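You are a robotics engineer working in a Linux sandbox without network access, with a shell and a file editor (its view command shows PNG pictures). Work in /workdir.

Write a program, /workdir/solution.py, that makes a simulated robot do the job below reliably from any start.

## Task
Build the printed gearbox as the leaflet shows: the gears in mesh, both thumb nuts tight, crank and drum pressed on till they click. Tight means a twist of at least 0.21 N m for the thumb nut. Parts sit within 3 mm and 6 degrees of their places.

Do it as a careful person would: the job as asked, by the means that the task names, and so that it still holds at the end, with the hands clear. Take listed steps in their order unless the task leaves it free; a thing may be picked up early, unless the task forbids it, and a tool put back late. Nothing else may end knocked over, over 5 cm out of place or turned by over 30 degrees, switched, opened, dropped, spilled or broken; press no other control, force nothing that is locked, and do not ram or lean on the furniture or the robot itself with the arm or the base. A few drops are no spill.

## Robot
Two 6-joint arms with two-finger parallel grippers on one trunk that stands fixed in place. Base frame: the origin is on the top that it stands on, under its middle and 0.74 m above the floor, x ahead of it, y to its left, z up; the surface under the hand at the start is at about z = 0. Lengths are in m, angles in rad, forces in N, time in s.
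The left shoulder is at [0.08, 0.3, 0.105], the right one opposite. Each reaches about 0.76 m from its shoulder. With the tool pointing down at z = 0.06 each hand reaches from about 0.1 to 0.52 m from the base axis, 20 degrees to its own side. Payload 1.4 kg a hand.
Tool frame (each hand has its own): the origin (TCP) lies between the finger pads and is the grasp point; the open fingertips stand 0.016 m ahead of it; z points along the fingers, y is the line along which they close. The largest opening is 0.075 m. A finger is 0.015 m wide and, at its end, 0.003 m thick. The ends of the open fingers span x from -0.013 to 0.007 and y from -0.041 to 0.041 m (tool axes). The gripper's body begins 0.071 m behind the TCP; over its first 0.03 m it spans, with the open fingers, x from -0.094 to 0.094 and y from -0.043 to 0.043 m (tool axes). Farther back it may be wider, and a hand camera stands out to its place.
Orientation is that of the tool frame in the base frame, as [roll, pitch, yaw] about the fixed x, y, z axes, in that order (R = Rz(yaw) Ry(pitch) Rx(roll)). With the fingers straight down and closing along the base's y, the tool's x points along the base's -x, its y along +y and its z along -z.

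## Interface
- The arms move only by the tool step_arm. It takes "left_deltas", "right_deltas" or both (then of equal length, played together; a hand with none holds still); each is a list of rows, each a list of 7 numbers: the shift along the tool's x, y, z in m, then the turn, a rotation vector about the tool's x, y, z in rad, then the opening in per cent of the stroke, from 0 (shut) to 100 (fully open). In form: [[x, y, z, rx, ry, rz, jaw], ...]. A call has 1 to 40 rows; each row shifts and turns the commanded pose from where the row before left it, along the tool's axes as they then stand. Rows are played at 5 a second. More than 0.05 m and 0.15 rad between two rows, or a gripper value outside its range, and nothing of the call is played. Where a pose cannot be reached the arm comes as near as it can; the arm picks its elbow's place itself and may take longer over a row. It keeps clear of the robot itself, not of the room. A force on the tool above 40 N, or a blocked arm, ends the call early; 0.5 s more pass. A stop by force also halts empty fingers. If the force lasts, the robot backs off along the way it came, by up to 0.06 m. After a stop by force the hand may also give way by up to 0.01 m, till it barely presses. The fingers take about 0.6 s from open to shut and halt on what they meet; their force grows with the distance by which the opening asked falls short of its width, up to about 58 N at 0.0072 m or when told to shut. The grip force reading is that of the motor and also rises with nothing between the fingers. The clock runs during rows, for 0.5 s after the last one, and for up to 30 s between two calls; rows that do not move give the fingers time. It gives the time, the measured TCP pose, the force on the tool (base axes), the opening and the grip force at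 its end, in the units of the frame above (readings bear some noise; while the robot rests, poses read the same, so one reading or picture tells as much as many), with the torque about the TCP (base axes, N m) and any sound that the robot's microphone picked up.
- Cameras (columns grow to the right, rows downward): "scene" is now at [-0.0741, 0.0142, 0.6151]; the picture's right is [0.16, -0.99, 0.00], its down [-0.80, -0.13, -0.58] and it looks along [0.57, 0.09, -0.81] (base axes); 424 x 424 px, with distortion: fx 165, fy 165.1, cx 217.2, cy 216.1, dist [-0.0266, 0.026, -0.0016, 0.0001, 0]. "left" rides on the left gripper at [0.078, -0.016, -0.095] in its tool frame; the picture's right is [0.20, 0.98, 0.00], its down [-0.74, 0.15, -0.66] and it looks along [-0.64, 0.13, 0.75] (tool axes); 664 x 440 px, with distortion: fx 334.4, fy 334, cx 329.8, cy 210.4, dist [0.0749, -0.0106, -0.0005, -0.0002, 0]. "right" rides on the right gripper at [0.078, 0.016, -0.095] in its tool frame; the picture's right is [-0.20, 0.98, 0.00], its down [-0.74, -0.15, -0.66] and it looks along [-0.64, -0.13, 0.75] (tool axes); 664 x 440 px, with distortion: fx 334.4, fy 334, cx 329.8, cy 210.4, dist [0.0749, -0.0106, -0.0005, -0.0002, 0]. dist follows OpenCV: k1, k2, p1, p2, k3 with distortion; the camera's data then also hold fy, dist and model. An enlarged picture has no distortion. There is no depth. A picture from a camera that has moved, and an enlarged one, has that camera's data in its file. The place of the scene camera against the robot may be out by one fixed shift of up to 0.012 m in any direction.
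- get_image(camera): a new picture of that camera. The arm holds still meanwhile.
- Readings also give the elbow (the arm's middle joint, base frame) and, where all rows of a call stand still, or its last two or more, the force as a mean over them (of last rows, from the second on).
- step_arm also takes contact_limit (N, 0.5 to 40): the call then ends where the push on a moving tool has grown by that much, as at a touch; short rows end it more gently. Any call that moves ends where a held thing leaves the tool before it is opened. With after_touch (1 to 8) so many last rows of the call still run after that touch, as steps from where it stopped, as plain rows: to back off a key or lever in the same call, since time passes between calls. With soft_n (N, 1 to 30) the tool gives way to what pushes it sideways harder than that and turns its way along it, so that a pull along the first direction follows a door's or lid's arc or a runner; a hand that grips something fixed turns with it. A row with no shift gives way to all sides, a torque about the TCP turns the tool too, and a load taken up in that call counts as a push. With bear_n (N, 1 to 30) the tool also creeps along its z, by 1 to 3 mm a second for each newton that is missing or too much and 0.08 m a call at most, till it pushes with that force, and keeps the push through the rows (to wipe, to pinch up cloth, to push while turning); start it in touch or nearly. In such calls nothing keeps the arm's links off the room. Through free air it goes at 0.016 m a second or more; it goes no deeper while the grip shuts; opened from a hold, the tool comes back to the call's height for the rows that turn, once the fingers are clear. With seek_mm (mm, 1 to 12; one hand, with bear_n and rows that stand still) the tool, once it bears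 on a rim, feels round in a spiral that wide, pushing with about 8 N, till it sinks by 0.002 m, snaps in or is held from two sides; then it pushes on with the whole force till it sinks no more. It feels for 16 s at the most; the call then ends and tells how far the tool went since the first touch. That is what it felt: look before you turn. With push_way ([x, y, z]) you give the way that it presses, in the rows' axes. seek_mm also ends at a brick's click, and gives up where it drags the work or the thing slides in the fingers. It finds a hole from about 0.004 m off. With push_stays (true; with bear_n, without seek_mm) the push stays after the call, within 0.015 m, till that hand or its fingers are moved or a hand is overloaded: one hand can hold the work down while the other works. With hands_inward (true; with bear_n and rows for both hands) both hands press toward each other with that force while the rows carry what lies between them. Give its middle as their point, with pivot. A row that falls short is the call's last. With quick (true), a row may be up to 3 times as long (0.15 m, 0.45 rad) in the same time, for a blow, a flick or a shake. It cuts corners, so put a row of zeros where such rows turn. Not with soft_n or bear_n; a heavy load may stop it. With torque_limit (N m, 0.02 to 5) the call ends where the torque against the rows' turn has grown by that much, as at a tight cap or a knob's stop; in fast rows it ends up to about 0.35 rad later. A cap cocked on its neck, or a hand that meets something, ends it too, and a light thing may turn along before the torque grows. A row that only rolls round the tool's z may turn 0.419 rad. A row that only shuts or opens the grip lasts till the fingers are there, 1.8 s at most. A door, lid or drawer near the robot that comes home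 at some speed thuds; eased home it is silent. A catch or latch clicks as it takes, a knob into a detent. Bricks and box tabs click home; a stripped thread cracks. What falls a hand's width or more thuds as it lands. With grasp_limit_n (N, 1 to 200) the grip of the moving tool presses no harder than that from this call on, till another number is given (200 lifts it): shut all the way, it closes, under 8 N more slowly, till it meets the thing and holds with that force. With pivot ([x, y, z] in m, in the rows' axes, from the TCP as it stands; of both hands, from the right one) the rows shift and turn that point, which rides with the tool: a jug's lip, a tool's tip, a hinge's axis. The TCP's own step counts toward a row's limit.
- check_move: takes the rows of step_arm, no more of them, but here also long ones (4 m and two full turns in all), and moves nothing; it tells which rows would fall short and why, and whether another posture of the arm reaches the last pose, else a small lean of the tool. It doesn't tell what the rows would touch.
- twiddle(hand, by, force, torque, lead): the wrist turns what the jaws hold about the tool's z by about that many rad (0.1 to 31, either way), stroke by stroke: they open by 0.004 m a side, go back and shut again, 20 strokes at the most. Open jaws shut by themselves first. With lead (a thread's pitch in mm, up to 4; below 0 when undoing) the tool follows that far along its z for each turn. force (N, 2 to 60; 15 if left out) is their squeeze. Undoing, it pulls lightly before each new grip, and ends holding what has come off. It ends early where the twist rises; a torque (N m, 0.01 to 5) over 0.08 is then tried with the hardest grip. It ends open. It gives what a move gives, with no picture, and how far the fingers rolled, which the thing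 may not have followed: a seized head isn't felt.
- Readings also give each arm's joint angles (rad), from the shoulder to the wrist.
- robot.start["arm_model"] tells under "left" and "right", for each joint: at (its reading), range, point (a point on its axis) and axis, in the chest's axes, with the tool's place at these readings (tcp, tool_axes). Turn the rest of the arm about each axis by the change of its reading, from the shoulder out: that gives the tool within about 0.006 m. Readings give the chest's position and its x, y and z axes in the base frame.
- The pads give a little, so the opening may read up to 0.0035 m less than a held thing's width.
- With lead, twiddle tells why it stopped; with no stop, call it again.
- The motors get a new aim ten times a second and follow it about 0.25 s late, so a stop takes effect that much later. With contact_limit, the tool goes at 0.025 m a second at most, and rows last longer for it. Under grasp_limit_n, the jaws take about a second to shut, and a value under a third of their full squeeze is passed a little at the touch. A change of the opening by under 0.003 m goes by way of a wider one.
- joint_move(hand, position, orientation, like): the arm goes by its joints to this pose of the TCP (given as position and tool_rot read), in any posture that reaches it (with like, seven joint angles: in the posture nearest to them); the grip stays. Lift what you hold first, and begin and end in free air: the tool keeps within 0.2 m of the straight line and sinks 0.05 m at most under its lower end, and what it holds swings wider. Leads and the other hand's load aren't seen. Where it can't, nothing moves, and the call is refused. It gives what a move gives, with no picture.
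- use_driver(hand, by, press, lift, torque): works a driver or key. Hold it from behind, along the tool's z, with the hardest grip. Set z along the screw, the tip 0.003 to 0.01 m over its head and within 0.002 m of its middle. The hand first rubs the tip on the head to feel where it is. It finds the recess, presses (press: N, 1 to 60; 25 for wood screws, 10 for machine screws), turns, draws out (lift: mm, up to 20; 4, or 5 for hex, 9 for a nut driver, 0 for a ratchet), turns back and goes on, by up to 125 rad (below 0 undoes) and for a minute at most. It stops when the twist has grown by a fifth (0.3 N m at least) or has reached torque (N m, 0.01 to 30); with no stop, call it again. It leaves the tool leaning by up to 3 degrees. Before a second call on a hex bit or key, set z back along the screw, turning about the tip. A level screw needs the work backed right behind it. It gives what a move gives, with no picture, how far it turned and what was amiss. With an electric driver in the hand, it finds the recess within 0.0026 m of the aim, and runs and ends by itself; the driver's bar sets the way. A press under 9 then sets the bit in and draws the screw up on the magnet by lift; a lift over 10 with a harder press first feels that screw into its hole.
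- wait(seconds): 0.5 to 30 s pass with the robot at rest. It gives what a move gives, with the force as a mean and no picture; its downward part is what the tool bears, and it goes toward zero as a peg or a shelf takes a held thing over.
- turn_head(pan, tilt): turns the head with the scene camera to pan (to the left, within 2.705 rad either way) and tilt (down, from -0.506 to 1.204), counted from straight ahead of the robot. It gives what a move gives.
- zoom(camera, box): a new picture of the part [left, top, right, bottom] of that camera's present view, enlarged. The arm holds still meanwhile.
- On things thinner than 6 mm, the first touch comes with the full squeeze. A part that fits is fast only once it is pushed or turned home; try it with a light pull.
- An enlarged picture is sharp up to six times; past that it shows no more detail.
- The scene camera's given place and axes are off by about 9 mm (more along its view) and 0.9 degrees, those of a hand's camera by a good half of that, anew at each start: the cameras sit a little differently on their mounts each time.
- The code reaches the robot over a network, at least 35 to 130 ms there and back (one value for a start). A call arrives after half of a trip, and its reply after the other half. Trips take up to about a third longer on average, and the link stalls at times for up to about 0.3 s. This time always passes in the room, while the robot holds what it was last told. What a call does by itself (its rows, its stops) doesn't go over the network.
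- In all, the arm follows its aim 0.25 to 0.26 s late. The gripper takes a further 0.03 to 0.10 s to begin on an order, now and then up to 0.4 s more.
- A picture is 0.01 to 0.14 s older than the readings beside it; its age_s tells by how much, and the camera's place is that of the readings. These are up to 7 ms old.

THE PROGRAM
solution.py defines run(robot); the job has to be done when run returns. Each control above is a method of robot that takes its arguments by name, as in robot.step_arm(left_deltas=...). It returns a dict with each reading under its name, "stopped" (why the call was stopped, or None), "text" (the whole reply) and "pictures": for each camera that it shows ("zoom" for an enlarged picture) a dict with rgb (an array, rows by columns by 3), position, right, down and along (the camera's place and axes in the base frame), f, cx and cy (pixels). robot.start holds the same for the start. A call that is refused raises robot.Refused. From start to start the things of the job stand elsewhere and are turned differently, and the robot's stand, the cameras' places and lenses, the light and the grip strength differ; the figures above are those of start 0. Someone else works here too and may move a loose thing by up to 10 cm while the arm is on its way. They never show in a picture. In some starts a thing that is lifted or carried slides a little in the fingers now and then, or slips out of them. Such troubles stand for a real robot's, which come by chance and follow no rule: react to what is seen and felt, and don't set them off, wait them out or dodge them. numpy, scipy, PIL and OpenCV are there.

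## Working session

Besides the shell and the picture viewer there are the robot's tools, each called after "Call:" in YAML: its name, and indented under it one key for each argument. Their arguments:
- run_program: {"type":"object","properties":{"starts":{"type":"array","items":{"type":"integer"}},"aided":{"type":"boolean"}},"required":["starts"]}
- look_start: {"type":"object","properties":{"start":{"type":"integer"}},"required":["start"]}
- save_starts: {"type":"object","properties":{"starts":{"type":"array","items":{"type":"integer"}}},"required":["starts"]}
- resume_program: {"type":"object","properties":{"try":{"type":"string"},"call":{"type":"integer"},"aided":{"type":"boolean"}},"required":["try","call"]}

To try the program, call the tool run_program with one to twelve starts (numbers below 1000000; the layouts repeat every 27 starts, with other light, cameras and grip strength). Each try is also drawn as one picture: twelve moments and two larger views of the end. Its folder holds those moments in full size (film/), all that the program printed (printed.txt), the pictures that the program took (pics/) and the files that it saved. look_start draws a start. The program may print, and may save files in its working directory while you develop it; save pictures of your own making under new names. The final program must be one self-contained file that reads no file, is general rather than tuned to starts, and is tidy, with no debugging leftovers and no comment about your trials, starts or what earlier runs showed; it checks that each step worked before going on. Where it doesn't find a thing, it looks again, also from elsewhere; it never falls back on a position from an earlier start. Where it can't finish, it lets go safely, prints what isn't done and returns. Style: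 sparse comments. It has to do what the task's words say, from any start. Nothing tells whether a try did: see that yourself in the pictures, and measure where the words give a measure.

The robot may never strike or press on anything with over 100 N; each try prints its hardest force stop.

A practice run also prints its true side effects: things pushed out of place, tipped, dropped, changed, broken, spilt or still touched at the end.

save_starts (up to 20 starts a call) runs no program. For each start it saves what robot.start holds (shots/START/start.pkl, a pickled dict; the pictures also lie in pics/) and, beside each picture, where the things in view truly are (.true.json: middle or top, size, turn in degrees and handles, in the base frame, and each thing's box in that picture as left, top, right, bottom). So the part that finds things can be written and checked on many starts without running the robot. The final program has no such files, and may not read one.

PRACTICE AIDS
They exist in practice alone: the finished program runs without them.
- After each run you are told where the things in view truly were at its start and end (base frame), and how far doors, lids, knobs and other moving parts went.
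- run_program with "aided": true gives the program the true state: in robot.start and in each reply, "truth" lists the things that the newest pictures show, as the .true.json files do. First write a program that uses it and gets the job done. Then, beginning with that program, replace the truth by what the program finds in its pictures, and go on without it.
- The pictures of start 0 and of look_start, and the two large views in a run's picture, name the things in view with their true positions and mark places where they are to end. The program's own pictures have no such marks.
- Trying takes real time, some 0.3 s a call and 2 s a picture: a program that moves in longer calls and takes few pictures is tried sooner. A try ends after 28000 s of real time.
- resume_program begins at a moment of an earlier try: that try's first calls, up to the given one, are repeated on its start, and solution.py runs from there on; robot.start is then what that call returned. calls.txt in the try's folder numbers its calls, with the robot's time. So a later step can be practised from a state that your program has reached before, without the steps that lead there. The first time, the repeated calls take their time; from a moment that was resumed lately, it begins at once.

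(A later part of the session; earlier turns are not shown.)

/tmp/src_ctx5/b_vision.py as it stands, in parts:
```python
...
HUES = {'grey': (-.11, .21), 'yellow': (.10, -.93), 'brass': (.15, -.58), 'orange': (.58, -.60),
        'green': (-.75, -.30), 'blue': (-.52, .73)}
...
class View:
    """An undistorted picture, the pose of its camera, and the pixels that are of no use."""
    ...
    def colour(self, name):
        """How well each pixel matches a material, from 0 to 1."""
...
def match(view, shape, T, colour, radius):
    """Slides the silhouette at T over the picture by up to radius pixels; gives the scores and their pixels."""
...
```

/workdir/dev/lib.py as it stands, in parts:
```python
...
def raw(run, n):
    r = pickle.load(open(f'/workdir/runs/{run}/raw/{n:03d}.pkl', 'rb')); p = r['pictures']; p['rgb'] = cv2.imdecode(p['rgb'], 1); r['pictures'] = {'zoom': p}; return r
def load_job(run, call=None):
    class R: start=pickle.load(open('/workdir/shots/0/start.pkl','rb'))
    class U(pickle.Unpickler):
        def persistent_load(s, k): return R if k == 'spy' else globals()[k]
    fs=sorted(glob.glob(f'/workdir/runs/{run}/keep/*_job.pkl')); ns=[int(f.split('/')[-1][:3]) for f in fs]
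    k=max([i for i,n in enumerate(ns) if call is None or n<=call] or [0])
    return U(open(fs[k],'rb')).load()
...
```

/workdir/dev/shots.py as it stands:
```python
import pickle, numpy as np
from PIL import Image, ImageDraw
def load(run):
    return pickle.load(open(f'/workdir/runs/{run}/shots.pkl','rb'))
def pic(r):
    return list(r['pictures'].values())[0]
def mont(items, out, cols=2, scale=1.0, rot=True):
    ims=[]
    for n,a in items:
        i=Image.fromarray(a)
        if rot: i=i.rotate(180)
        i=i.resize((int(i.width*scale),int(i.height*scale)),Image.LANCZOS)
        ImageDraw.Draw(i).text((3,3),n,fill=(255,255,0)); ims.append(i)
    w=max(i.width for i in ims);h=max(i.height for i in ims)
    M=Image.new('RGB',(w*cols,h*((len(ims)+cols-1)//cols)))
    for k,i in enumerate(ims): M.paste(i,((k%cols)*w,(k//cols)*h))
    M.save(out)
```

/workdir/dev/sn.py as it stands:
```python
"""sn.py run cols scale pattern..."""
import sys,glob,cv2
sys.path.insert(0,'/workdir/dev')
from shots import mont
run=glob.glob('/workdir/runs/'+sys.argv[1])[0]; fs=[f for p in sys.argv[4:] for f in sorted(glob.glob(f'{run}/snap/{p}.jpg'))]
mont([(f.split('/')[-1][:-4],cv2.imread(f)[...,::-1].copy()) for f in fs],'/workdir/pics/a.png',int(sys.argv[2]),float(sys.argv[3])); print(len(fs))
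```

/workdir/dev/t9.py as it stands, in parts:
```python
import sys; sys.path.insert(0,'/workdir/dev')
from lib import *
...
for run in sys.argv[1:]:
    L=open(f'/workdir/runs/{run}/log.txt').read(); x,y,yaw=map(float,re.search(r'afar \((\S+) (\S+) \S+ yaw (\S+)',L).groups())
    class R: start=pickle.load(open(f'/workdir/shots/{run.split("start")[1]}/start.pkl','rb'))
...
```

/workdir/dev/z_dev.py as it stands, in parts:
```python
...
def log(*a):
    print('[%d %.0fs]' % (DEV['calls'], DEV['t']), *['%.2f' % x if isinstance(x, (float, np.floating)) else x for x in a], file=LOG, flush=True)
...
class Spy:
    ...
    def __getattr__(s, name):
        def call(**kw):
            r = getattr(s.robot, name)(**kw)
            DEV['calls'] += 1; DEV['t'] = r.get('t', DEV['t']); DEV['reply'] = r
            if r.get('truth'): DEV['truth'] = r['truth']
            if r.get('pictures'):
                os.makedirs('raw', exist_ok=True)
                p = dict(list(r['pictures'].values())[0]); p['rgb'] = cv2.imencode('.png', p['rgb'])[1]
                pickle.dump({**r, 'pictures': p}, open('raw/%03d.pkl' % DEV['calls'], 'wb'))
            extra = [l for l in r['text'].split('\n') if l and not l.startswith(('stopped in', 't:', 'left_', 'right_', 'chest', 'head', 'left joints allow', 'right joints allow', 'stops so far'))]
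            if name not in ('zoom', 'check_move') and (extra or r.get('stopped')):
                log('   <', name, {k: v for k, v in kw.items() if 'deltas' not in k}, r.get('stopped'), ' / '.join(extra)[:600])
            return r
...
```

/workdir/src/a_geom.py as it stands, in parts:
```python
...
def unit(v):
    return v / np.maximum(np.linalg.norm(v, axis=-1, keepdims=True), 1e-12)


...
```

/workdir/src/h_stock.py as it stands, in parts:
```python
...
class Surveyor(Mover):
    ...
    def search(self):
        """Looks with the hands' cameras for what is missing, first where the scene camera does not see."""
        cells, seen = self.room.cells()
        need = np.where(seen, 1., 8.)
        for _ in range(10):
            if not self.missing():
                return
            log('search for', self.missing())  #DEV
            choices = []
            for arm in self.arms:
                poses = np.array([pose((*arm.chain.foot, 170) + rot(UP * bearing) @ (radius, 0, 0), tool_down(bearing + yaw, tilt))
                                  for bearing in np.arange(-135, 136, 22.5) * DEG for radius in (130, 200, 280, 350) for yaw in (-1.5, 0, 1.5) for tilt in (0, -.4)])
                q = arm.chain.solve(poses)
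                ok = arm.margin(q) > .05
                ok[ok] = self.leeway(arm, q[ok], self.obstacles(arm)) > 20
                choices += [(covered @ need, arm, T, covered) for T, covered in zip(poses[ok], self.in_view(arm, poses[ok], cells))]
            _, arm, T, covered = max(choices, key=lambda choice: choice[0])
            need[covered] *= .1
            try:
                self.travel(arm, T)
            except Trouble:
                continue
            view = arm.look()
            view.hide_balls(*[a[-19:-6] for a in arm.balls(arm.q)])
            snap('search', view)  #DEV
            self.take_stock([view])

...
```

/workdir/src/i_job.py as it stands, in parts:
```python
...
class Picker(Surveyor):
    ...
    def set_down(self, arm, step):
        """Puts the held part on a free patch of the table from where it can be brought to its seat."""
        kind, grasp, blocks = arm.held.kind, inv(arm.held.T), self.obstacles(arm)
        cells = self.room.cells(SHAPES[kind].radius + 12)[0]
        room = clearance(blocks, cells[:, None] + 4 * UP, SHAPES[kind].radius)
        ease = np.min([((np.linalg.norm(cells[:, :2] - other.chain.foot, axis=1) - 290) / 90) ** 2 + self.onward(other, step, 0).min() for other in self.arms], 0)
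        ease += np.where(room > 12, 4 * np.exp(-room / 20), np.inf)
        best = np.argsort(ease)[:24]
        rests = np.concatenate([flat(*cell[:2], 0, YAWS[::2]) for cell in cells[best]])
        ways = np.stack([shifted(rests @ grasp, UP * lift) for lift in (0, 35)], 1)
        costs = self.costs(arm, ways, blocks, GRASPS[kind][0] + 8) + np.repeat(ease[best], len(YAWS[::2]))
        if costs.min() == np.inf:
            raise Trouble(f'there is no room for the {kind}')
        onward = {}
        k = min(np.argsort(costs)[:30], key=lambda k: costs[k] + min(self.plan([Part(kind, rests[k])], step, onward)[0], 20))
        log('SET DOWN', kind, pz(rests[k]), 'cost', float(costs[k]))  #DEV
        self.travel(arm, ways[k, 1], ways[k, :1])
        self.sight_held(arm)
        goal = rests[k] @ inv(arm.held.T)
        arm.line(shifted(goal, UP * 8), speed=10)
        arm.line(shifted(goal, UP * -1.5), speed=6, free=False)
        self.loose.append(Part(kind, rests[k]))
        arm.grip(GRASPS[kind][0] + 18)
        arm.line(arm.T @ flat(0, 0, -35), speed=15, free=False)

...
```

Call:
run_program:
  starts: [0,1,2,3,4,5,6,8,9,10,11,13]
  aided: true

```text
start 0: the program ran to its end; ended at 1141 s after 601 calls; force stops 0; side effects: none; picture: runs/030_start0/film.png
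truly, at the start (base frame, m): gearbox base middle [0.308, 0.067, 0.033], turned -85.0 degrees; pillar middle [0.174, -0.022, 0.017], turned 95.0 degrees; pillar middle [0.492, -0.255, 0.017], turned 125.0 degrees; pillar middle [0.276, -0.111, 0.017], turned -2.0 degrees; pillar middle [0.343, -0.207, 0.017], turned 146.0 degrees; short spacer middle [0.208, -0.254, 0.006], turned 43.0 degrees; long spacer middle [0.387, -0.148, 0.011], turned 50.0 degrees; double gear middle [0.205, 0.237, 0.011], turned -8.0 degrees; double gear middle [0.098, 0.067, 0.011], turned 64.0 degrees; output gear middle [0.227, 0.329, 0.017], turned -158.0 degrees; gearbox cover middle [0.43, 0.08, 0.004], turned 81.0 degrees; thumb nut middle [0.568, -0.228, 0.007], turned 61.0 degrees; thumb nut middle [0.523, -0.107, 0.007], turned -130.0 degrees; crank middle [0.281, 0.263, 0.015], turned 4.0 degrees; winding drum middle [0.414, 0.249, 0.009], turned 68.0 degrees; burnt hot end middle [0.435, -0.365, 0.007], turned -90.0 degrees
truly, at the end (base frame, m): gearbox base middle [0.308, 0.067, 0.033], turned -85.0 degrees; double gear middle [0.306, 0.086, 0.023], turned 17.0 degrees; gearbox cover middle [0.307, 0.068, 0.05], turned 95.0 degrees; thumb nut middle [0.281, 0.17, 0.061], turned 93.0 degrees; thumb nut middle [0.334, -0.036, 0.061], turned -142.0 degrees; crank middle [0.304, 0.112, 0.073], turned -85.0 degrees; winding drum middle [0.313, 0.01, 0.067], turned 155.0 degrees; new hot end middle [0.305, -0.33, 0.007], turned -90.0 degrees; print head stand middle [0.315, -0.475, 0.026], turned -90.0 degrees; burnt hot end middle [0.435, -0.365, 0.007], turned -90.0 degrees

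start 1: the program ran to its end; ended at 436 s after 310 calls; force stops 0; side effects: gb pillar0 is still touched; picture: runs/030_start1/film.png
truly, at the start (base frame, m): gearbox base middle [0.332, 0.017, 0.033], turned -90.0 degrees; pillar middle [0.616, -0.148, 0.017], turned -19.0 degrees; pillar middle [0.242, -0.146, 0.017], turned -123.0 degrees; pillar middle [0.218, 0.081, 0.017], turned -164.0 degrees; pillar middle [0.415, -0.246, 0.017], turned -179.0 degrees; short spacer middle [0.197, 0.02, 0.006], turned -163.0 degrees; short spacer middle [0.199, -0.052, 0.006], turned -26.0 degrees; long spacer middle [0.257, -0.203, 0.011], turned 49.0 degrees; double gear middle [0.32, 0.286, 0.011], turned 116.0 degrees; double gear middle [0.444, 0.29, 0.011], turned -171.0 degrees; input pinion middle [0.338, 0.36, 0.028], turned 152.0 degrees; output gear middle [0.183, 0.315, 0.017], turned 73.0 degrees; gearbox cover middle [0.422, 0.062, 0.004], turned -90.0 degrees; thumb nut middle [0.535, -0.141, 0.007], turned -10.0 degrees; thumb nut middle [0.089, -0.14, 0.007], turned 108.0 degrees; crank middle [0.288, 0.205, 0.015], turned 140.0 degrees
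truly, at the end (base frame, m): gearbox base middle [0.332, 0.017, 0.033], turned -90.0 degrees; pillar middle [0.339, -0.252, 0.059], turned -14.0 degrees; pillar middle [0.35, 0.122, 0.029], turned 10.0 degrees; pillar middle [0.316, 0.122, 0.029], turned -166.0 degrees; pillar middle [0.315, -0.089, 0.029], turned -91.0 degrees; double gear middle [0.333, 0.036, 0.023], turned 11.0 degrees; double gear middle [0.332, -0.002, 0.034], turned 75.0 degrees; input pinion middle [0.333, 0.074, 0.04], turned 102.0 degrees; output gear middle [0.332, -0.04, 0.051], turned -29.0 degrees; gearbox cover middle [0.422, 0.062, 0.004], turned -90.0 degrees; thumb nut middle [0.535, -0.141, 0.007], turned -10.0 degrees; thumb nut middle [0.089, -0.14, 0.007], turned 108.0 degrees; crank middle [0.288, 0.205, 0.015], turned 140.0 degrees; winding drum middle [0.228, 0.396, 0.009], turned 45.0 degrees; new hot end middle [0.305, -0.33, 0.007], turned -90.0 degrees; burnt hot end middle [0.435, -0.365, 0.007], turned -90.0 degrees

start 2: the program ran to its end; ended at 285 s after 174 calls; force stops 0; side effects: none; picture: runs/030_start2/film.png
truly, at the start (base frame, m): gearbox base middle [0.333, 0.077, 0.033], turned -84.0 degrees; pillar middle [0.275, -0.078, 0.017], turned -20.0 degrees; pillar middle [0.399, -0.097, 0.017], turned -90.0 degrees; pillar middle [0.397, -0.182, 0.017], turned 123.0 degrees; pillar middle [0.467, -0.264, 0.017], turned -180.0 degrees; short spacer middle [0.202, -0.248, 0.006], turned 162.0 degrees; short spacer middle [0.079, -0.067, 0.006], turned -113.0 degrees; long spacer middle [0.34, -0.253, 0.011], turned -157.0 degrees; double gear middle [0.225, 0.373, 0.011], turned -79.0 degrees; double gear middle [0.443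, 0.387, 0.011], turned 58.0 degrees; input pinion middle [0.492, 0.199, 0.028], turned -80.0 degrees; output gear middle [0.194, 0.102, 0.017], turned 0.0 degrees; gearbox cover middle [0.469, 0.0, 0.004], turned -87.0 degrees; thumb nut middle [0.237, -0.159, 0.007], turned 132.0 degrees; thumb nut middle [0.328, -0.151, 0.007], turned -124.0 degrees; crank middle [0.384, 0.257, 0.015], turned 121.0 degrees
truly, at the end (base frame, m): gearbox base middle [0.333, 0.077, 0.033], turned -84.0 degrees; pillar middle [0.275, -0.078, 0.017], turned -20.0 degrees; pillar middle [0.399, -0.097, 0.017], turned -90.0 degrees; pillar middle [0.397, -0.182, 0.017], turned 123.0 degrees; pillar middle [0.467, -0.264, 0.017], turned -180.0 degrees; short spacer middle [0.202, -0.248, 0.006], turned 162.0 degrees; short spacer middle [0.079, -0.067, 0.006], turned -113.0 degrees; long spacer middle [0.34, -0.253, 0.011], turned -157.0 degrees; double gear middle [0.225, 0.373, 0.011], turned -79.0 degrees; double gear middle [0.443, 0.387, 0.011], turned 58.0 degrees; input pinion middle [0.492, 0.199, 0.028], turned -80.0 degrees; output gear middle [0.194, 0.102, 0.017], turned 0.0 degrees; gearbox cover middle [0.469, 0.0, 0.004], turned -87.0 degrees; thumb nut middle [0.237, -0.159, 0.007], turned 132.0 degrees; thumb nut middle [0.328, -0.151, 0.007], turned -124.0 degrees; crank middle [0.384, 0.257, 0.015], turned 121.0 degrees

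start 3: the program ran to its end; ended at 330 s after 184 calls; force stops 0; side effects: none; picture: runs/030_start3/film.png
truly, at the start (base frame, m): gearbox base middle [0.308, 0.159, 0.033], turned -98.0 degrees; pillar middle [0.32, -0.175, 0.017], turned -85.0 degrees; pillar middle [0.149, 0.27, 0.017], turned 113.0 degrees; pillar middle [0.244, -0.015, 0.017], turned 67.0 degrees; pillar middle [0.504, 0.141, 0.017], turned -30.0 degrees; short spacer middle [0.517, -0.156, 0.006], turned 152.0 degrees; long spacer middle [0.497, 0.219, 0.011], turned -109.0 degrees; double gear middle [0.244, 0.359, 0.011], turned 67.0 degrees; input pinion middle [0.319, 0.376, 0.028], turned 147.0 degrees; output gear middle [0.396, 0.449, 0.017], turned -91.0 degrees; gearbox cover middle [0.43, 0.135, 0.004], turned -90.0 degrees; thumb nut middle [0.289, -0.019, 0.007], turned 41.0 degrees; thumb nut middle [0.184, 0.051, 0.007], turned 39.0 degrees; crank middle [0.495, 0.307, 0.015], turned 109.0 degrees; winding drum middle [0.433, 0.375, 0.009], turned 92.0 degrees; burnt hot end middle [0.435, -0.265, 0.007], turned -90.0 degrees
truly, at the end (base frame, m): gearbox base middle [0.308, 0.159, 0.033], turned -98.0 degrees; pillar middle [0.32, -0.175, 0.017], turned -85.0 degrees; pillar middle [0.149, 0.27, 0.017], turned 113.0 degrees; pillar middle [0.244, -0.015, 0.017], turned 67.0 degrees; pillar middle [0.504, 0.141, 0.017], turned -30.0 degrees; long spacer middle [0.497, 0.219, 0.011], turned -109.0 degrees; double gear middle [0.286, 0.492, 0.011], turned -96.0 degrees; output gear middle [0.396, 0.449, 0.017], turned -91.0 degrees; gearbox cover middle [0.43, 0.135, 0.004], turned -90.0 degrees; thumb nut middle [0.289, -0.019, 0.007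], turned 41.0 degrees; thumb nut middle [0.184, 0.051, 0.007], turned 39.0 degrees; crank middle [0.495, 0.307, 0.015], turned 109.0 degrees; winding drum middle [0.433, 0.375, 0.009], turned 92.0 degrees; gearbox leaflet middle [0.634, 0.275, 0.133], turned -90.0 degrees; new hot end middle [0.305, -0.23, 0.007], turned -90.0 degrees; print head stand middle [0.315, -0.375, 0.026], turned -90.0 degrees

start 4: the program ran to its end; ended at 1139 s after 632 calls; force stops 0; side effects: none; picture: runs/030_start4/film.png
truly, at the start (base frame, m): gearbox base middle [0.328, 0.04, 0.033], turned -84.0 degrees; pillar middle [0.478, -0.211, 0.017], turned 126.0 degrees; pillar middle [0.154, -0.032, 0.017], turned -119.0 degrees; pillar middle [0.067, -0.083, 0.017], turned 66.0 degrees; pillar middle [0.124, -0.196, 0.017], turned 93.0 degrees; long spacer middle [0.304, -0.125, 0.011], turned 65.0 degrees; double gear middle [0.211, -0.013, 0.011], turned -94.0 degrees; double gear middle [0.271, 0.346, 0.011], turned -170.0 degrees; input pinion middle [0.224, 0.162, 0.028], turned -36.0 degrees; output gear middle [0.324, 0.261, 0.017], turned -92.0 degrees; gearbox cover middle [0.459, 0.09, 0.004], turned -87.0 degrees; thumb nut middle [0.149, 0.012, 0.007], turned -96.0 degrees; thumb nut middle [0.365, -0.174, 0.007], turned -129.0 degrees; crank middle [0.193, 0.075, 0.015], turned -104.0 degrees; winding drum middle [0.436, 0.263, 0.009], turned 24.0 degrees; burnt hot end middle [0.435, -0.365, 0.007], turned -90.0 degrees
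truly, at the end (base frame, m): gearbox base middle [0.328, 0.04, 0.033], turned -84.0 degrees; double gear middle [0.326, 0.059, 0.023], turned 132.0 degrees; gearbox cover middle [0.327, 0.039, 0.05], turned -84.0 degrees; thumb nut middle [0.3, 0.142, 0.061], turned -53.0 degrees; thumb nut middle [0.356, -0.063, 0.061], turned -93.0 degrees; crank middle [0.323, 0.084, 0.073], turned -84.0 degrees; winding drum middle [0.334, -0.017, 0.067], turned -6.0 degrees; new hot end middle [0.305, -0.33, 0.007], turned -90.0 degrees; burnt hot end middle [0.435, -0.365, 0.007], turned -90.0 degrees; print head stand middle [0.315, -0.475, 0.026], turned -90.0 degrees

start 5: the program ran to its end; ended at 449 s after 244 calls; force stops 0; side effects: none; picture: runs/030_start5/film.png
truly, at the start (base frame, m): gearbox base middle [0.286, 0.081, 0.033], turned -88.0 degrees; pillar middle [0.479, -0.109, 0.017], turned -140.0 degrees; pillar middle [0.251, -0.148, 0.017], turned 178.0 degrees; pillar middle [0.434, -0.12, 0.017], turned 170.0 degrees; pillar middle [0.12, -0.046, 0.017], turned 57.0 degrees; short spacer middle [0.399, -0.204, 0.006], turned -74.0 degrees; double gear middle [0.382, 0.448, 0.011], turned -175.0 degrees; double gear middle [0.122, 0.081, 0.011], turned 145.0 degrees; output gear middle [0.366, 0.346, 0.017], turned 25.0 degrees; gearbox cover middle [0.409, 0.12, 0.004], turned -77.0 degrees; thumb nut middle [0.502, -0.067, 0.007], turned 86.0 degrees; thumb nut middle [0.082, -0.113, 0.007], turned 166.0 degrees; winding drum middle [0.445, 0.327, 0.009], turned 35.0 degrees; burnt hot end middle [0.385, -0.315, 0.007], turned -90.0 degrees; cooling fan middle [0.395, -0.4, 0.005], turned -90.0 degrees; new hot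 end middle [0.255, -0.28, 0.007], turned -90.0 degrees
truly, at the end (base frame, m): gearbox base middle [0.286, 0.081, 0.033], turned -88.0 degrees; pillar middle [0.479, -0.109, 0.017], turned -140.0 degrees; pillar middle [0.251, -0.148, 0.017], turned 178.0 degrees; pillar middle [0.434, -0.12, 0.017], turned 170.0 degrees; pillar middle [0.12, -0.046, 0.017], turned 57.0 degrees; double gear middle [0.382, 0.448, 0.011], turned -175.0 degrees; double gear middle [0.285, 0.101, 0.023], turned 122.0 degrees; input pinion middle [0.283, 0.138, 0.04], turned 104.0 degrees; output gear middle [0.366, 0.346, 0.017], turned 25.0 degrees; gearbox cover middle [0.409, 0.12, 0.004], turned -77.0 degrees; thumb nut middle [0.502, -0.067, 0.007], turned 86.0 degrees; thumb nut middle [0.082, -0.113, 0.007], turned 166.0 degrees; crank middle [0.226, 0.418, 0.015], turned -132.0 degrees; winding drum middle [0.445, 0.327, 0.009], turned 35.0 degrees; gearbox leaflet middle [0.584, 0.225, 0.133], turned -90.0 degrees; new hot end middle [0.255, -0.28, 0.007], turned -90.0 degrees

start 6: the program ran to its end; ended at 1407 s after 711 calls; force stops 0; side effects: none; picture: runs/030_start6/film.png
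truly, at the start (base frame, m): gearbox base middle [0.399, 0.055, 0.033], turned 44.0 degrees; pillar middle [0.553, -0.111, 0.017], turned 116.0 degrees; pillar middle [0.22, -0.177, 0.017], turned -157.0 degrees; pillar middle [0.303, -0.273, 0.017], turned 115.0 degrees; pillar middle [0.487, -0.149, 0.017], turned 120.0 degrees; short spacer middle [0.434, -0.144, 0.006], turned -159.0 degrees; long spacer middle [0.164, -0.188, 0.011], turned 0.0 degrees; double gear middle [0.456, 0.233, 0.011], turned -35.0 degrees; double gear middle [0.226, 0.25, 0.011], turned 110.0 degrees; input pinion middle [0.376, 0.29, 0.028], turned 136.0 degrees; output gear middle [0.253, 0.373, 0.017], turned 123.0 degrees; gearbox cover middle [0.168, 0.05, 0.004], turned 123.0 degrees; thumb nut middle [0.293, -0.21, 0.007], turned -3.0 degrees; thumb nut middle [0.382, -0.179, 0.007], turned -33.0 degrees; crank middle [0.282, -0.131, 0.015], turned 173.0 degrees; winding drum middle [0.423, 0.374, 0.009], turned 161.0 degrees
truly, at the end (base frame, m): gearbox base middle [0.399, 0.055, 0.033], turned 44.0 degrees; double gear middle [0.385, 0.042, 0.023], turned -40.0 degrees; input pinion middle [0.358, 0.015, 0.04], turned 104.0 degrees; gearbox cover middle [0.398, 0.055, 0.05], turned -136.0 degrees; thumb nut middle [0.463, 0.14, 0.061], turned -34.0 degrees; thumb nut middle [0.335, -0.03, 0.061], turned -30.0 degrees; crank middle [0.367, 0.024, 0.073], turned 44.0 degrees; winding drum middle [0.44, 0.095, 0.067], turned 74.0 degrees; new hot end middle [0.305, -0.33, 0.007], turned -90.0 degrees; burnt hot end middle [0.435, -0.365, 0.007], turned -90.0 degrees; print head stand middle [0.315, -0.475, 0.026], turned -90.0 degrees; cooling fan middle [0.445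, -0.45, 0.005], turned -90.0 degrees

start 8: the program ran to its end; ended at 943 s after 515 calls; force stops 0; side effects: none; picture: runs/030_start8/film.png
truly, at the start (base frame, m): gearbox base middle [0.321, 0.183, 0.033], turned -87.0 degrees; pillar middle [0.344, 0.015, 0.017], turned -152.0 degrees; pillar middle [0.415, -0.073, 0.017], turned -178.0 degrees; pillar middle [0.173, -0.024, 0.017], turned -162.0 degrees; pillar middle [0.426, -0.193, 0.017], turned -158.0 degrees; short spacer middle [0.32, -0.117, 0.006], turned 117.0 degrees; long spacer middle [0.188, -0.106, 0.011], turned 152.0 degrees; double gear middle [0.183, 0.301, 0.011], turned -61.0 degrees; input pinion middle [0.429, 0.489, 0.028], turned -95.0 degrees; output gear middle [0.203, 0.118, 0.017], turned -55.0 degrees; gearbox cover middle [0.453, 0.162, 0.004], turned -81.0 degrees; thumb nut middle [0.383, -0.119, 0.007], turned 54.0 degrees; thumb nut middle [0.356, -0.042, 0.007], turned 1.0 degrees; crank middle [0.384, 0.408, 0.015], turned 28.0 degrees; burnt hot end middle [0.435, -0.265, 0.007], turned -90.0 degrees; cooling fan middle [0.445, -0.35, 0.005], turned -90.0 degrees
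truly, at the end (base frame, m): gearbox base middle [0.321, 0.183, 0.033], turned -87.0 degrees; pillar middle [0.298, 0.287, 0.029], turned -108.0 degrees; short spacer middle [0.263, 0.207, 0.006], turned -76.0 degrees; double gear middle [0.321, 0.164, 0.034], turned 148.0 degrees; double gear middle [0.32, 0.202, 0.023], turned 48.0 degrees; input pinion middle [0.318, 0.24, 0.04], turned -147.0 degrees; output gear middle [0.324, 0.126, 0.051], turned 30.0 degrees; gearbox cover middle [0.32, 0.184, 0.05], turned -87.0 degrees; thumb nut middle [0.383, -0.119, 0.007], turned 54.0 degrees; thumb nut middle [0.298, 0.287, 0.061], turned -19.0 degrees; crank middle [0.384, 0.408, 0.015], turned 28.0 degrees; winding drum middle [0.267, 0.41, 0.009], turned -176.0 degrees; gearbox leaflet middle [0.62, 0.283, 0.133], turned -92.0 degrees; print head stand middle [0.315, -0.375, 0.026], turned -90.0 degrees; new hot end middle [0.305, -0.23, 0.007], turned -90.0 degrees; burnt hot end middle [0.435, -0.265, 0.007], turned -90.0 degrees

start 9: the program ran to its end; ended at 520 s after 335 calls; force stops 0; side effects: gb pillar3 is still touched; picture: runs/030_start9/film.png
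truly, at the start (base frame, m): gearbox base middle [0.289, 0.114, 0.033], turned -97.0 degrees; pillar middle [0.095, 0.075, 0.017], turned -168.0 degrees; pillar middle [0.528, -0.03, 0.017], turned -163.0 degrees; pillar middle [0.243, -0.097, 0.017], turned 173.0 degrees; pillar middle [0.391, 0.209, 0.017], turned -166.0 degrees; short spacer middle [0.076, -0.169, 0.006], turned 42.0 degrees; long spacer middle [0.098, 0.024, 0.011], turned 55.0 degrees; double gear middle [0.158, 0.314, 0.011], turned -28.0 degrees; double gear middle [0.173, 0.175, 0.011], turned 55.0 degrees; input pinion middle [0.153, 0.085, 0.028], turned -49.0 degrees; output gear middle [0.275, 0.402, 0.017], turned 53.0 degrees; gearbox cover middle [0.401, -0.067, 0.004], turned -91.0 degrees; thumb nut middle [0.149, -0.101, 0.007], turned -17.0 degrees; thumb nut middle [0.353, -0.266, 0.007], turned 169.0 degrees; crank middle [0.25, 0.327, 0.015], turned -28.0 degrees; winding drum middle [0.387, 0.341, 0.009], turned 127.0 degrees
truly, at the end (base frame, m): gearbox base middle [0.289, 0.114, 0.033], turned -97.0 degrees; pillar middle [0.317, 0.216, 0.029], turned -169.0 degrees; pillar middle [0.284, 0.221, 0.029], turned -146.0 degrees; pillar middle [0.26, 0.012, 0.082], turned -156.0 degrees; double gear middle [0.287, 0.095, 0.034], turned 152.0 degrees; double gear middle [0.291, 0.133, 0.023], turned -51.0 degrees; input pinion middle [0.295, 0.171, 0.04], turned -144.0 degrees; output gear middle [0.282, 0.057, 0.051], turned 46.0 degrees; gearbox cover middle [0.401, -0.067, 0.004], turned -91.0 degrees; thumb nut middle [0.149, -0.101, 0.007], turned -17.0 degrees; thumb nut middle [0.353, -0.266, 0.007], turned 169.0 degrees; crank middle [0.25, 0.327, 0.015],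 turned -28.0 degrees; winding drum middle [0.387, 0.341, 0.009], turned 127.0 degrees; new hot end middle [0.255, -0.28, 0.007], turned -90.0 degrees; burnt hot end middle [0.385, -0.315, 0.007], turned -90.0 degrees; gearbox leaflet middle [0.576, 0.211, 0.133], turned -89.0 degrees

start 10: the program ran to its end; ended at 1145 s after 608 calls; force stops 0; side effects: none; picture: runs/030_start10/film.png
truly, at the start (base frame, m): gearbox base middle [0.304, 0.027, 0.033], turned -89.0 degrees; pillar middle [0.448, -0.142, 0.017], turned -74.0 degrees; pillar middle [0.215, 0.017, 0.017], turned 71.0 degrees; pillar middle [0.599, -0.155, 0.017], turned -103.0 degrees; pillar middle [0.197, 0.086, 0.017], turned -160.0 degrees; short spacer middle [0.427, -0.186, 0.006], turned 106.0 degrees; long spacer middle [0.165, -0.115, 0.011], turned 108.0 degrees; double gear middle [0.147, -0.029, 0.011], turned 0.0 degrees; double gear middle [0.468, 0.39, 0.011], turned 68.0 degrees; input pinion middle [0.362, 0.368, 0.028], turned 157.0 degrees; output gear middle [0.428, 0.275, 0.017], turned -36.0 degrees; gearbox cover middle [0.472, 0.028, 0.004], turned -87.0 degrees; thumb nut middle [0.182, -0.192, 0.007], turned 77.0 degrees; thumb nut middle [0.397, -0.245, 0.007], turned 72.0 degrees; crank middle [0.155, 0.195, 0.015], turned -174.0 degrees; winding drum middle [0.293, 0.357, 0.009], turned 20.0 degrees
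truly, at the end (base frame, m): gearbox base middle [0.304, 0.027, 0.033], turned -89.0 degrees; double gear middle [0.304, 0.046, 0.023], turned 22.0 degrees; double gear middle [0.305, 0.008, 0.034], turned 21.0 degrees; input pinion middle [0.303, 0.084, 0.04], turned 161.0 degrees; output gear middle [0.305, -0.03, 0.051], turned -108.0 degrees; gearbox cover middle [0.304, 0.026, 0.05], turned -89.0 degrees; thumb nut middle [0.286, 0.132, 0.061], turned 45.0 degrees; thumb nut middle [0.323, -0.078, 0.061], turned 99.0 degrees; crank middle [0.303, 0.071, 0.073], turned -90.0 degrees; winding drum middle [0.305, -0.03, 0.067], turned 97.0 degrees; new hot end middle [0.305, -0.33, 0.007], turned -90.0 degrees; burnt hot end middle [0.435, -0.365, 0.007], turned -90.0 degrees; print head stand middle [0.315, -0.475, 0.026], turned -90.0 degrees; cooling fan middle [0.445, -0.45, 0.005], turned -90.0 degrees

start 11: the program ran to its end; ended at 682 s after 464 calls; force stops 0; side effects: none; picture: runs/030_start11/film.png
truly, at the start (base frame, m): gearbox base middle [0.321, 0.039, 0.033], turned -86.0 degrees; pillar middle [0.094, 0.182, 0.017], turned 35.0 degrees; pillar middle [0.236, -0.138, 0.017], turned 116.0 degrees; pillar middle [0.375, -0.193, 0.017], turned -147.0 degrees; pillar middle [0.497, 0.123, 0.017], turned -59.0 degrees; short spacer middle [0.52, -0.231, 0.006], turned 56.0 degrees; long spacer middle [0.29, -0.208, 0.011], turned 23.0 degrees; double gear middle [0.111, -0.027, 0.011], turned 115.0 degrees; double gear middle [0.254, 0.23, 0.011], turned -1.0 degrees; input pinion middle [0.204, 0.158, 0.028], turned 72.0 degrees; output gear middle [0.259, 0.389, 0.017], turned 125.0 degrees; gearbox cover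 middle [0.421, 0.059, 0.004], turned -89.0 degrees; thumb nut middle [0.477, -0.223, 0.007], turned 80.0 degrees; thumb nut middle [0.368, -0.147, 0.007], turned -98.0 degrees; crank middle [0.475, 0.266, 0.015], turned -35.0 degrees; winding drum middle [0.4, 0.283, 0.009], turned -102.0 degrees
truly, at the end (base frame, m): gearbox base middle [0.321, 0.039, 0.033], turned -86.0 degrees; pillar middle [0.332, 0.145, 0.029], turned 17.0 degrees; double gear middle [0.321, 0.058, 0.023], turned 90.0 degrees; gearbox cover middle [0.322, 0.04, 0.05], turned -86.0 degrees; thumb nut middle [0.477, -0.223, 0.007], turned 80.0 degrees; thumb nut middle [0.225, 0.151, 0.007], turned 112.0 degrees; crank middle [0.475, 0.266, 0.015], turned -35.0 degrees; winding drum middle [0.4, 0.283, 0.009], turned -102.0 degrees; gearbox leaflet middle [0.634, 0.175, 0.133], turned -90.0 degrees; new hot end middle [0.305, -0.33, 0.007], turned -90.0 degrees; print head stand middle [0.315, -0.475, 0.026], turned -90.0 degrees; burnt hot end middle [0.435, -0.365, 0.007], turned -90.0 degrees

start 13: the program ran to its end; ended at 181 s after 110 calls; force stops 0; side effects: none; picture: runs/030_start13/film.png
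truly, at the start (base frame, m): gearbox base middle [0.201, 0.166, 0.033], turned -90.0 degrees; pillar middle [0.343, 0.033, 0.017], turned -118.0 degrees; pillar middle [0.281, -0.039, 0.017], turned -115.0 degrees; pillar middle [0.108, 0.111, 0.017], turned 6.0 degrees; pillar middle [0.37, 0.125, 0.017], turned -7.0 degrees; short spacer middle [0.092, -0.024, 0.006], turned -173.0 degrees; short spacer middle [0.185, -0.071, 0.006], turned 167.0 degrees; long spacer middle [0.397, 0.088, 0.011], turned -67.0 degrees; input pinion middle [-0.021, 0.303, 0.028], turned 4.0 degrees; output gear middle [0.001, 0.16, 0.017], turned -135.0 degrees; gearbox cover middle [0.309, 0.187, 0.004], turned -94.0 degrees; thumb nut middle [0.315, -0.092, 0.007], turned 57.0 degrees; thumb nut middle [0.455, 0.008, 0.007], turned -10.0 degrees; crank middle [0.385, 0.434, 0.015], turned 82.0 degrees; winding drum middle [0.343, 0.366, 0.009], turned 24.0 degrees; gearbox leaflet middle [0.529, 0.288, 0.133], turned -91.0 degrees
truly, at the end (base frame, m): gearbox base middle [0.201, 0.166, 0.033], turned -90.0 degrees; pillar middle [0.343, 0.033, 0.017], turned -118.0 degrees; pillar middle [0.281, -0.039, 0.017], turned -115.0 degrees; pillar middle [0.108, 0.111, 0.017], turned 6.0 degrees; pillar middle [0.37, 0.125, 0.017], turned -7.0 degrees; short spacer middle [0.092, -0.024, 0.006], turned -173.0 degrees; double gear middle [0.165, 0.403, 0.011], turned -112.0 degrees; double gear middle [0.265, 0.476, 0.011], turned 50.0 degrees; input pinion middle [-0.157, 0.071, 0.011], turned 173.0 degrees; output gear middle [0.001, 0.16, 0.017], turned -135.0 degrees; gearbox cover middle [0.309, 0.187, 0.004], turned -94.0 degrees; thumb nut middle [0.315, -0.092, 0.007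], turned 57.0 degrees; thumb nut middle [0.455, 0.008, 0.007], turned -10.0 degrees; crank middle [0.385, 0.434, 0.015], turned 82.0 degrees; winding drum middle [0.343, 0.366, 0.009], turned 24.0 degrees; burnt hot end middle [0.335, -0.265, 0.007], turned -90.0 degrees
```

```bash
cd /workdir
cat > dev/ov.sh <<'EOF'
#!/bin/bash
# ov.sh run [starts...] : troubles of each try
r=$1; shift
for s in ${@:-$(ls -d /workdir/runs/${r}_start* | sed 's/.*start//' | sort -n)}; do f=/workdir/runs/${r}_start$s/log.txt; echo "== $s: $(grep -c STEP $f) picks, $(grep -c twisted $f) twists, $(grep -c '  seek' $f) seeks, $(tail -1 $f)"; grep -e TROUBLE -e Error -e 'SET DOWN' -e 'search for' -e 'heard: [^s]' -e 'stopped in' $f | grep -v 'torque grew' | sed "s/TROUBLE //; s/< step_arm//; s/; the commanded pose is now the measured one//" | cut -c1-${W:-130} | awk '{k=$0; sub(/^\[[^]]*\]/,"",k); if (k!=p) print; else n++; p=k}' | head -${N:-14}; done
EOF
chmod +x dev/ov.sh; N=9 dev/ov.sh 030
```

```text
== 0: 27 picks, 4 twists, 1 seeks, [601 1139s] real 1398.61
[87 144s] NoWay('there is no free way')
[104 167s] SET DOWN input pinion (360.0 340.0 0.0 yaw -24.0 lean 0.0) cost 2.82
== 1: 12 picks, 0 twists, 0 seeks, [310 435s] real 661.59
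[173 250s] Trouble('the output gear is out of reach')
[276 391s] SET DOWN pillar (340.0 -240.0 0.0 yaw 0.0 lean 0.0) cost 2.00
[279 398s] Trouble('the pillar is not well held')
[279 398s] SET DOWN pillar (340.0 -240.0 0.0 yaw 0.0 lean 0.0) cost 2.00
[282 403s] Trouble('the pillar is not well held')
[282 403s] SET DOWN pillar (340.0 -240.0 0.0 yaw 0.0 lean 0.0) cost 2.00
[285 409s] Trouble('the pillar is not well held')
[285 409s] SET DOWN pillar (340.0 -240.0 0.0 yaw 0.0 lean 0.0) cost 2.00
[288 414s] Trouble('the pillar is not well held')
== 2: 8 picks, 0 twists, 0 seeks, [174 283s] real 619.85
[38 71s] Trouble('the long spacer is not where it was')
== 3: 8 picks, 0 twists, 0 seeks, [184 328s] real 689.52
[37 69s] Trouble('the long spacer is not where it was')
== 4: 17 picks, 7 twists, 3 seeks, [632 1138s] real 1433.90
[241 369s] Trouble('the pillar is not where it was')
== 5: 8 picks, 6 twists, 3 seeks, [244 445s] real 666.97
[128 254s] Trouble('the input pinion does not go on')
[162 313s]     {'bear_n': 8, 'push_way': [-0.017763423523569414, -0.008493673494674017, 0.9998061403568637], 'seek_mm': 4} stopped
[162 313s] Stopped('stopped in row 2 (left hand): it sank and bears again, or is held from two sides')
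[183 344s] Trouble('the double gear is out of reach')
[183 344s] Trouble('no double gear is in reach')
[200 376s] Trouble('the double gear is out of reach')
[200 376s] Trouble('no double gear is in reach')
[217 411s] Trouble('the double gear is out of reach')
[217 411s] Trouble('no double gear is in reach')
== 6: 20 picks, 10 twists, 8 seeks, [711 1405s] real 1775.72
[117 184s] Trouble('the double gear has been moved')
[156 243s] Stopped('out of reach')
[312 504s] SET DOWN pillar (260.0 100.0 0.0 yaw 144.0 lean 0.0) cost 3.73
[363 588s] SET DOWN pillar (300.0 160.0 0.0 yaw 24.0 lean 0.0) cost 2.42
[637 1308s] Trouble('the crank does not go on')
[637 1308s] SET DOWN crank (240.0 100.0 0.0 yaw 120.0 lean 0.0) cost 1.58
== 8: 13 picks, 7 twists, 3 seeks, [515 941s] real 1209.98
[415 796s] Stopped('out of reach')
== 9: 12 picks, 4 twists, 4 seeks, [335 518s] real 739.35
[33 45s] NoWay('there is no free way')
[103 157s] Trouble('the double gear has been moved')
[304 506s] Trouble('the pillar is not well held')
== 10: 16 picks, 7 twists, 3 seeks, [608 1144s] real 1396.26
[174 294s] Stopped('out of reach')
== 11: 13 picks, 3 twists, 2 seeks, [464 680s] real 873.22
[331 467s]     {'bear_n': 8, 'push_way': [0.0031426104826507628, 0.010054861120298669, 0.9999445103440523], 'seek_mm': 4} stopped 
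[331 467s] Stopped('stopped in row 2 (left hand): it sank and bears again, or is held from two sides')
[391 576s] Trouble('the fingers missed the thumb nut')
== 13: 3 picks, 0 twists, 0 seeks, [110 159s] real 339.49
[85 150s]     {} stopped in row 16 (left hand): the held thing left the tool heard: thud
[85 150s] Stopped('stopped in row 16 (left hand): the held thing left the tool')
[100 159s] search for ['input pinion']
ValueError: zero-size array to reduction operation minimum which has no identity
```

```bash
cd /workdir && for s in 2 3; do sed -n '/STEP/,$p' runs/030_start$s/log.txt | cut -c1-200 | head -14; tail -12 runs/030_start$s/log.txt | cut -c1-160 | tail -4; done; python3 dev/sn.py 030_start2 3 .6 '03[3-9]*' '05*'
```

```text
[32 40s] STEP long spacer D right cost 1.30 tilt 8.00 (346.5 -248.2 0.0 yaw -0.3 lean 0.0)
[33 40s]   travel left stops 2 lack 0.00
[35 68s]   travel right stops 2 lack 0.00
[37 71s]   sight long spacer score 0.16 share 0.12 moved [-8.9  4.6 -0.5] (337.6 -243.6 -0.5 yaw 2.1 lean 0.3) truth [ 340. -253.   11.] err [-2.4  9.4 -0.5] yaw -157.0 tilt 0
[38 71s] TROUBLE Trouble('the long spacer is not where it was')
[39 71s]   travel left stops 2 lack 0.00
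[41 73s]   travel right stops 2 lack 0.00
[52 76s]   stock cover 0.94 (469.6 7.3 0.0 yaw 93.9 lean 0.0) truth [469.   0.   4.] err [0.6 7.3 0. ] yaw -87.0 tilt 0
[52 76s]   stock winding drum 0.91 (110.1 176.0 0.0 yaw -2.7 lean 0.0) no truth
[52 76s]   stock crank 0.90 (385.6 253.3 0.0 yaw 123.1 lean 0.0) truth [384. 257.  15.] err [-5.   6.4  0. ] yaw 121.0 tilt 0
[52 76s]   stock long spacer 0.88 (346.7 -248.2 0.0 yaw -0.1 lean 0.0) truth [ 340. -253.   11.] err [6.7 4.8 0. ] yaw -157.0 tilt 0
[52 76s]   stock double gear 0.87 (435.9 396.1 0.0 yaw 14.3 lean 0.0) truth [443. 387.  11.] err [-7.1  9.1  0. ] yaw 58.0 tilt 0
[52 76s]   stock thumb nut 0.85 (331.9 -146.9 0.0 yaw -0.4 lean 0.0) truth [ 328. -151.    7.] err [3.9 4.1 0. ] yaw -124.0 tilt 0
[52 76s]   stock input pinion 0.83 (489.9 208.2 0.0 yaw 29.1 lean 0.0) truth [492. 199.  28.] err [-2.1  9.2  0. ] yaw -80.0 tilt 0
    raise Trouble(reason)
<run_path>.Trouble: the long spacer is not where it was

[174 283s] real 619.85
[32 42s] STEP long spacer D left cost 1.80 tilt 0.00 (503.2 218.1 0.0 yaw 0.5 lean 0.0)
[33 42s]   travel left stops 2 lack 0.00
[35 69s]   sight long spacer score 0.83 share 0.50 moved [ 0.4  0.3 -0.4] (503.6 218.4 -0.4 yaw -3.5 lean 0.8) truth [497. 219.  11.] err [ 6.5 -0.7 -0.4] yaw -109.0 tilt 0
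[37 69s]   sight long spacer score 0.83 share 0.49 moved [-0.   0.6  0. ] (503.2 218.7 0.0 yaw 1.1 lean 0.9) truth [497. 219.  11.] err [ 6.1 -0.4  0. ] yaw -109.0 tilt 0
[37 69s] TROUBLE Trouble('the long spacer is not where it was')
[38 69s]   travel left stops 2 lack 0.00
[40 75s]   travel right stops 2 lack 0.00
[51 76s]   stock cover 0.93 (435.0 132.7 0.0 yaw 90.5 lean 0.0) truth [430. 135.   4.] err [ 5.  -2.3 -0. ] yaw -90.0 tilt 0
[51 76s]   stock winding drum 0.92 (437.5 373.5 0.0 yaw -0.6 lean 0.0) truth [433. 375.   9.] err [ 4.5 -1.5  0. ] yaw 92.0 tilt 0
[51 76s]   stock long spacer 0.92 (503.2 217.6 0.0 yaw -0.3 lean 0.0) truth [497. 219.  11.] err [ 6.2 -1.4  0. ] yaw -109.0 tilt 0
[51 76s]   stock thumb nut 0.91 (296.5 -21.9 0.0 yaw 4.9 lean 0.0) truth [289. -19.   7.] err [ 7.5 -2.9  0. ] yaw 41.0 tilt 0
[51 76s]   stock input pinion 0.87 (323.3 374.4 0.0 yaw 5.7 lean 0.0) truth [319. 376.  28.] err [ 4.3 -1.6  0. ] yaw 147.0 tilt 0
[51 76s]   stock double gear 0.86 (248.7 356.7 0.0 yaw 22.7 lean 0.0) truth [244. 359.  11.] err [ 4.7 -2.3  0. ] yaw 67.0 tilt 0
[51 76s]   stock crank 0.84 (503.9 294.8 0.0 yaw 110.7 lean 0.0) truth [495. 307.  15.] err [ 4.7 -0.9  0. ] yaw 109.0 tilt 0
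    raise Trouble(reason)
<run_path>.Trouble: the long spacer is not where it was

[184 328s] real 689.52
2
```

View /workdir/pics/a.png

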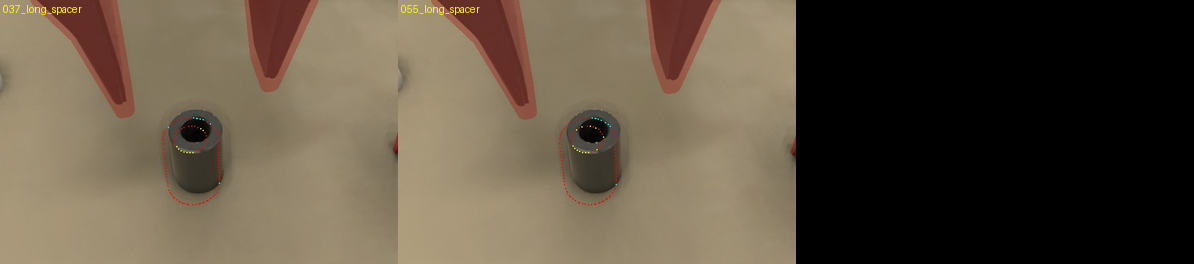

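```bash
cd /workdir && cat > /tmp/c.py <<'EOF'
import sys; sys.path.insert(0,'/workdir/dev')
from lib import *
import re
ims=[]
for s in (0,1,2,3,4,5,6,8,9,10,11,13):
    run='030_start%d'%s
    l=[l for l in open(f'/workdir/runs/{run}/log.txt') if 'sight long spacer' in l][0]; n=int(re.match(r'\[(\d+)',l)[1])
    job=load_job(run,33); st=[l for l in open(f'/workdir/runs/{run}/log.txt') if 'STEP' in l][0]
    arm=job.arms['right' in st]
    v=View(raw(run,n)['pictures']['zoom'],arm.table)
    sl=(slice(130,400),slice(230,430))
    along=v.chroma@unit(np.float32(HUES['grey']))
    g=lambda a:np.repeat((np.clip(a,0,1)*255).astype(np.uint8)[...,None],3,2)[sl]
    im=np.vstack([v.rgb[sl],g(along/.4),g((v.level+1.5)/2),g(v.colour('black'))])
    ims.append(('%d %s'%(s,' '.join(l.split()[6:9:2])),cv2.resize(im,None,fx=.55,fy=.55,interpolation=cv2.INTER_AREA)))
mont(ims,'/workdir/pics/a.png',12,1)
EOF
python3 /tmp/c.py
```

```text
(no output)
```

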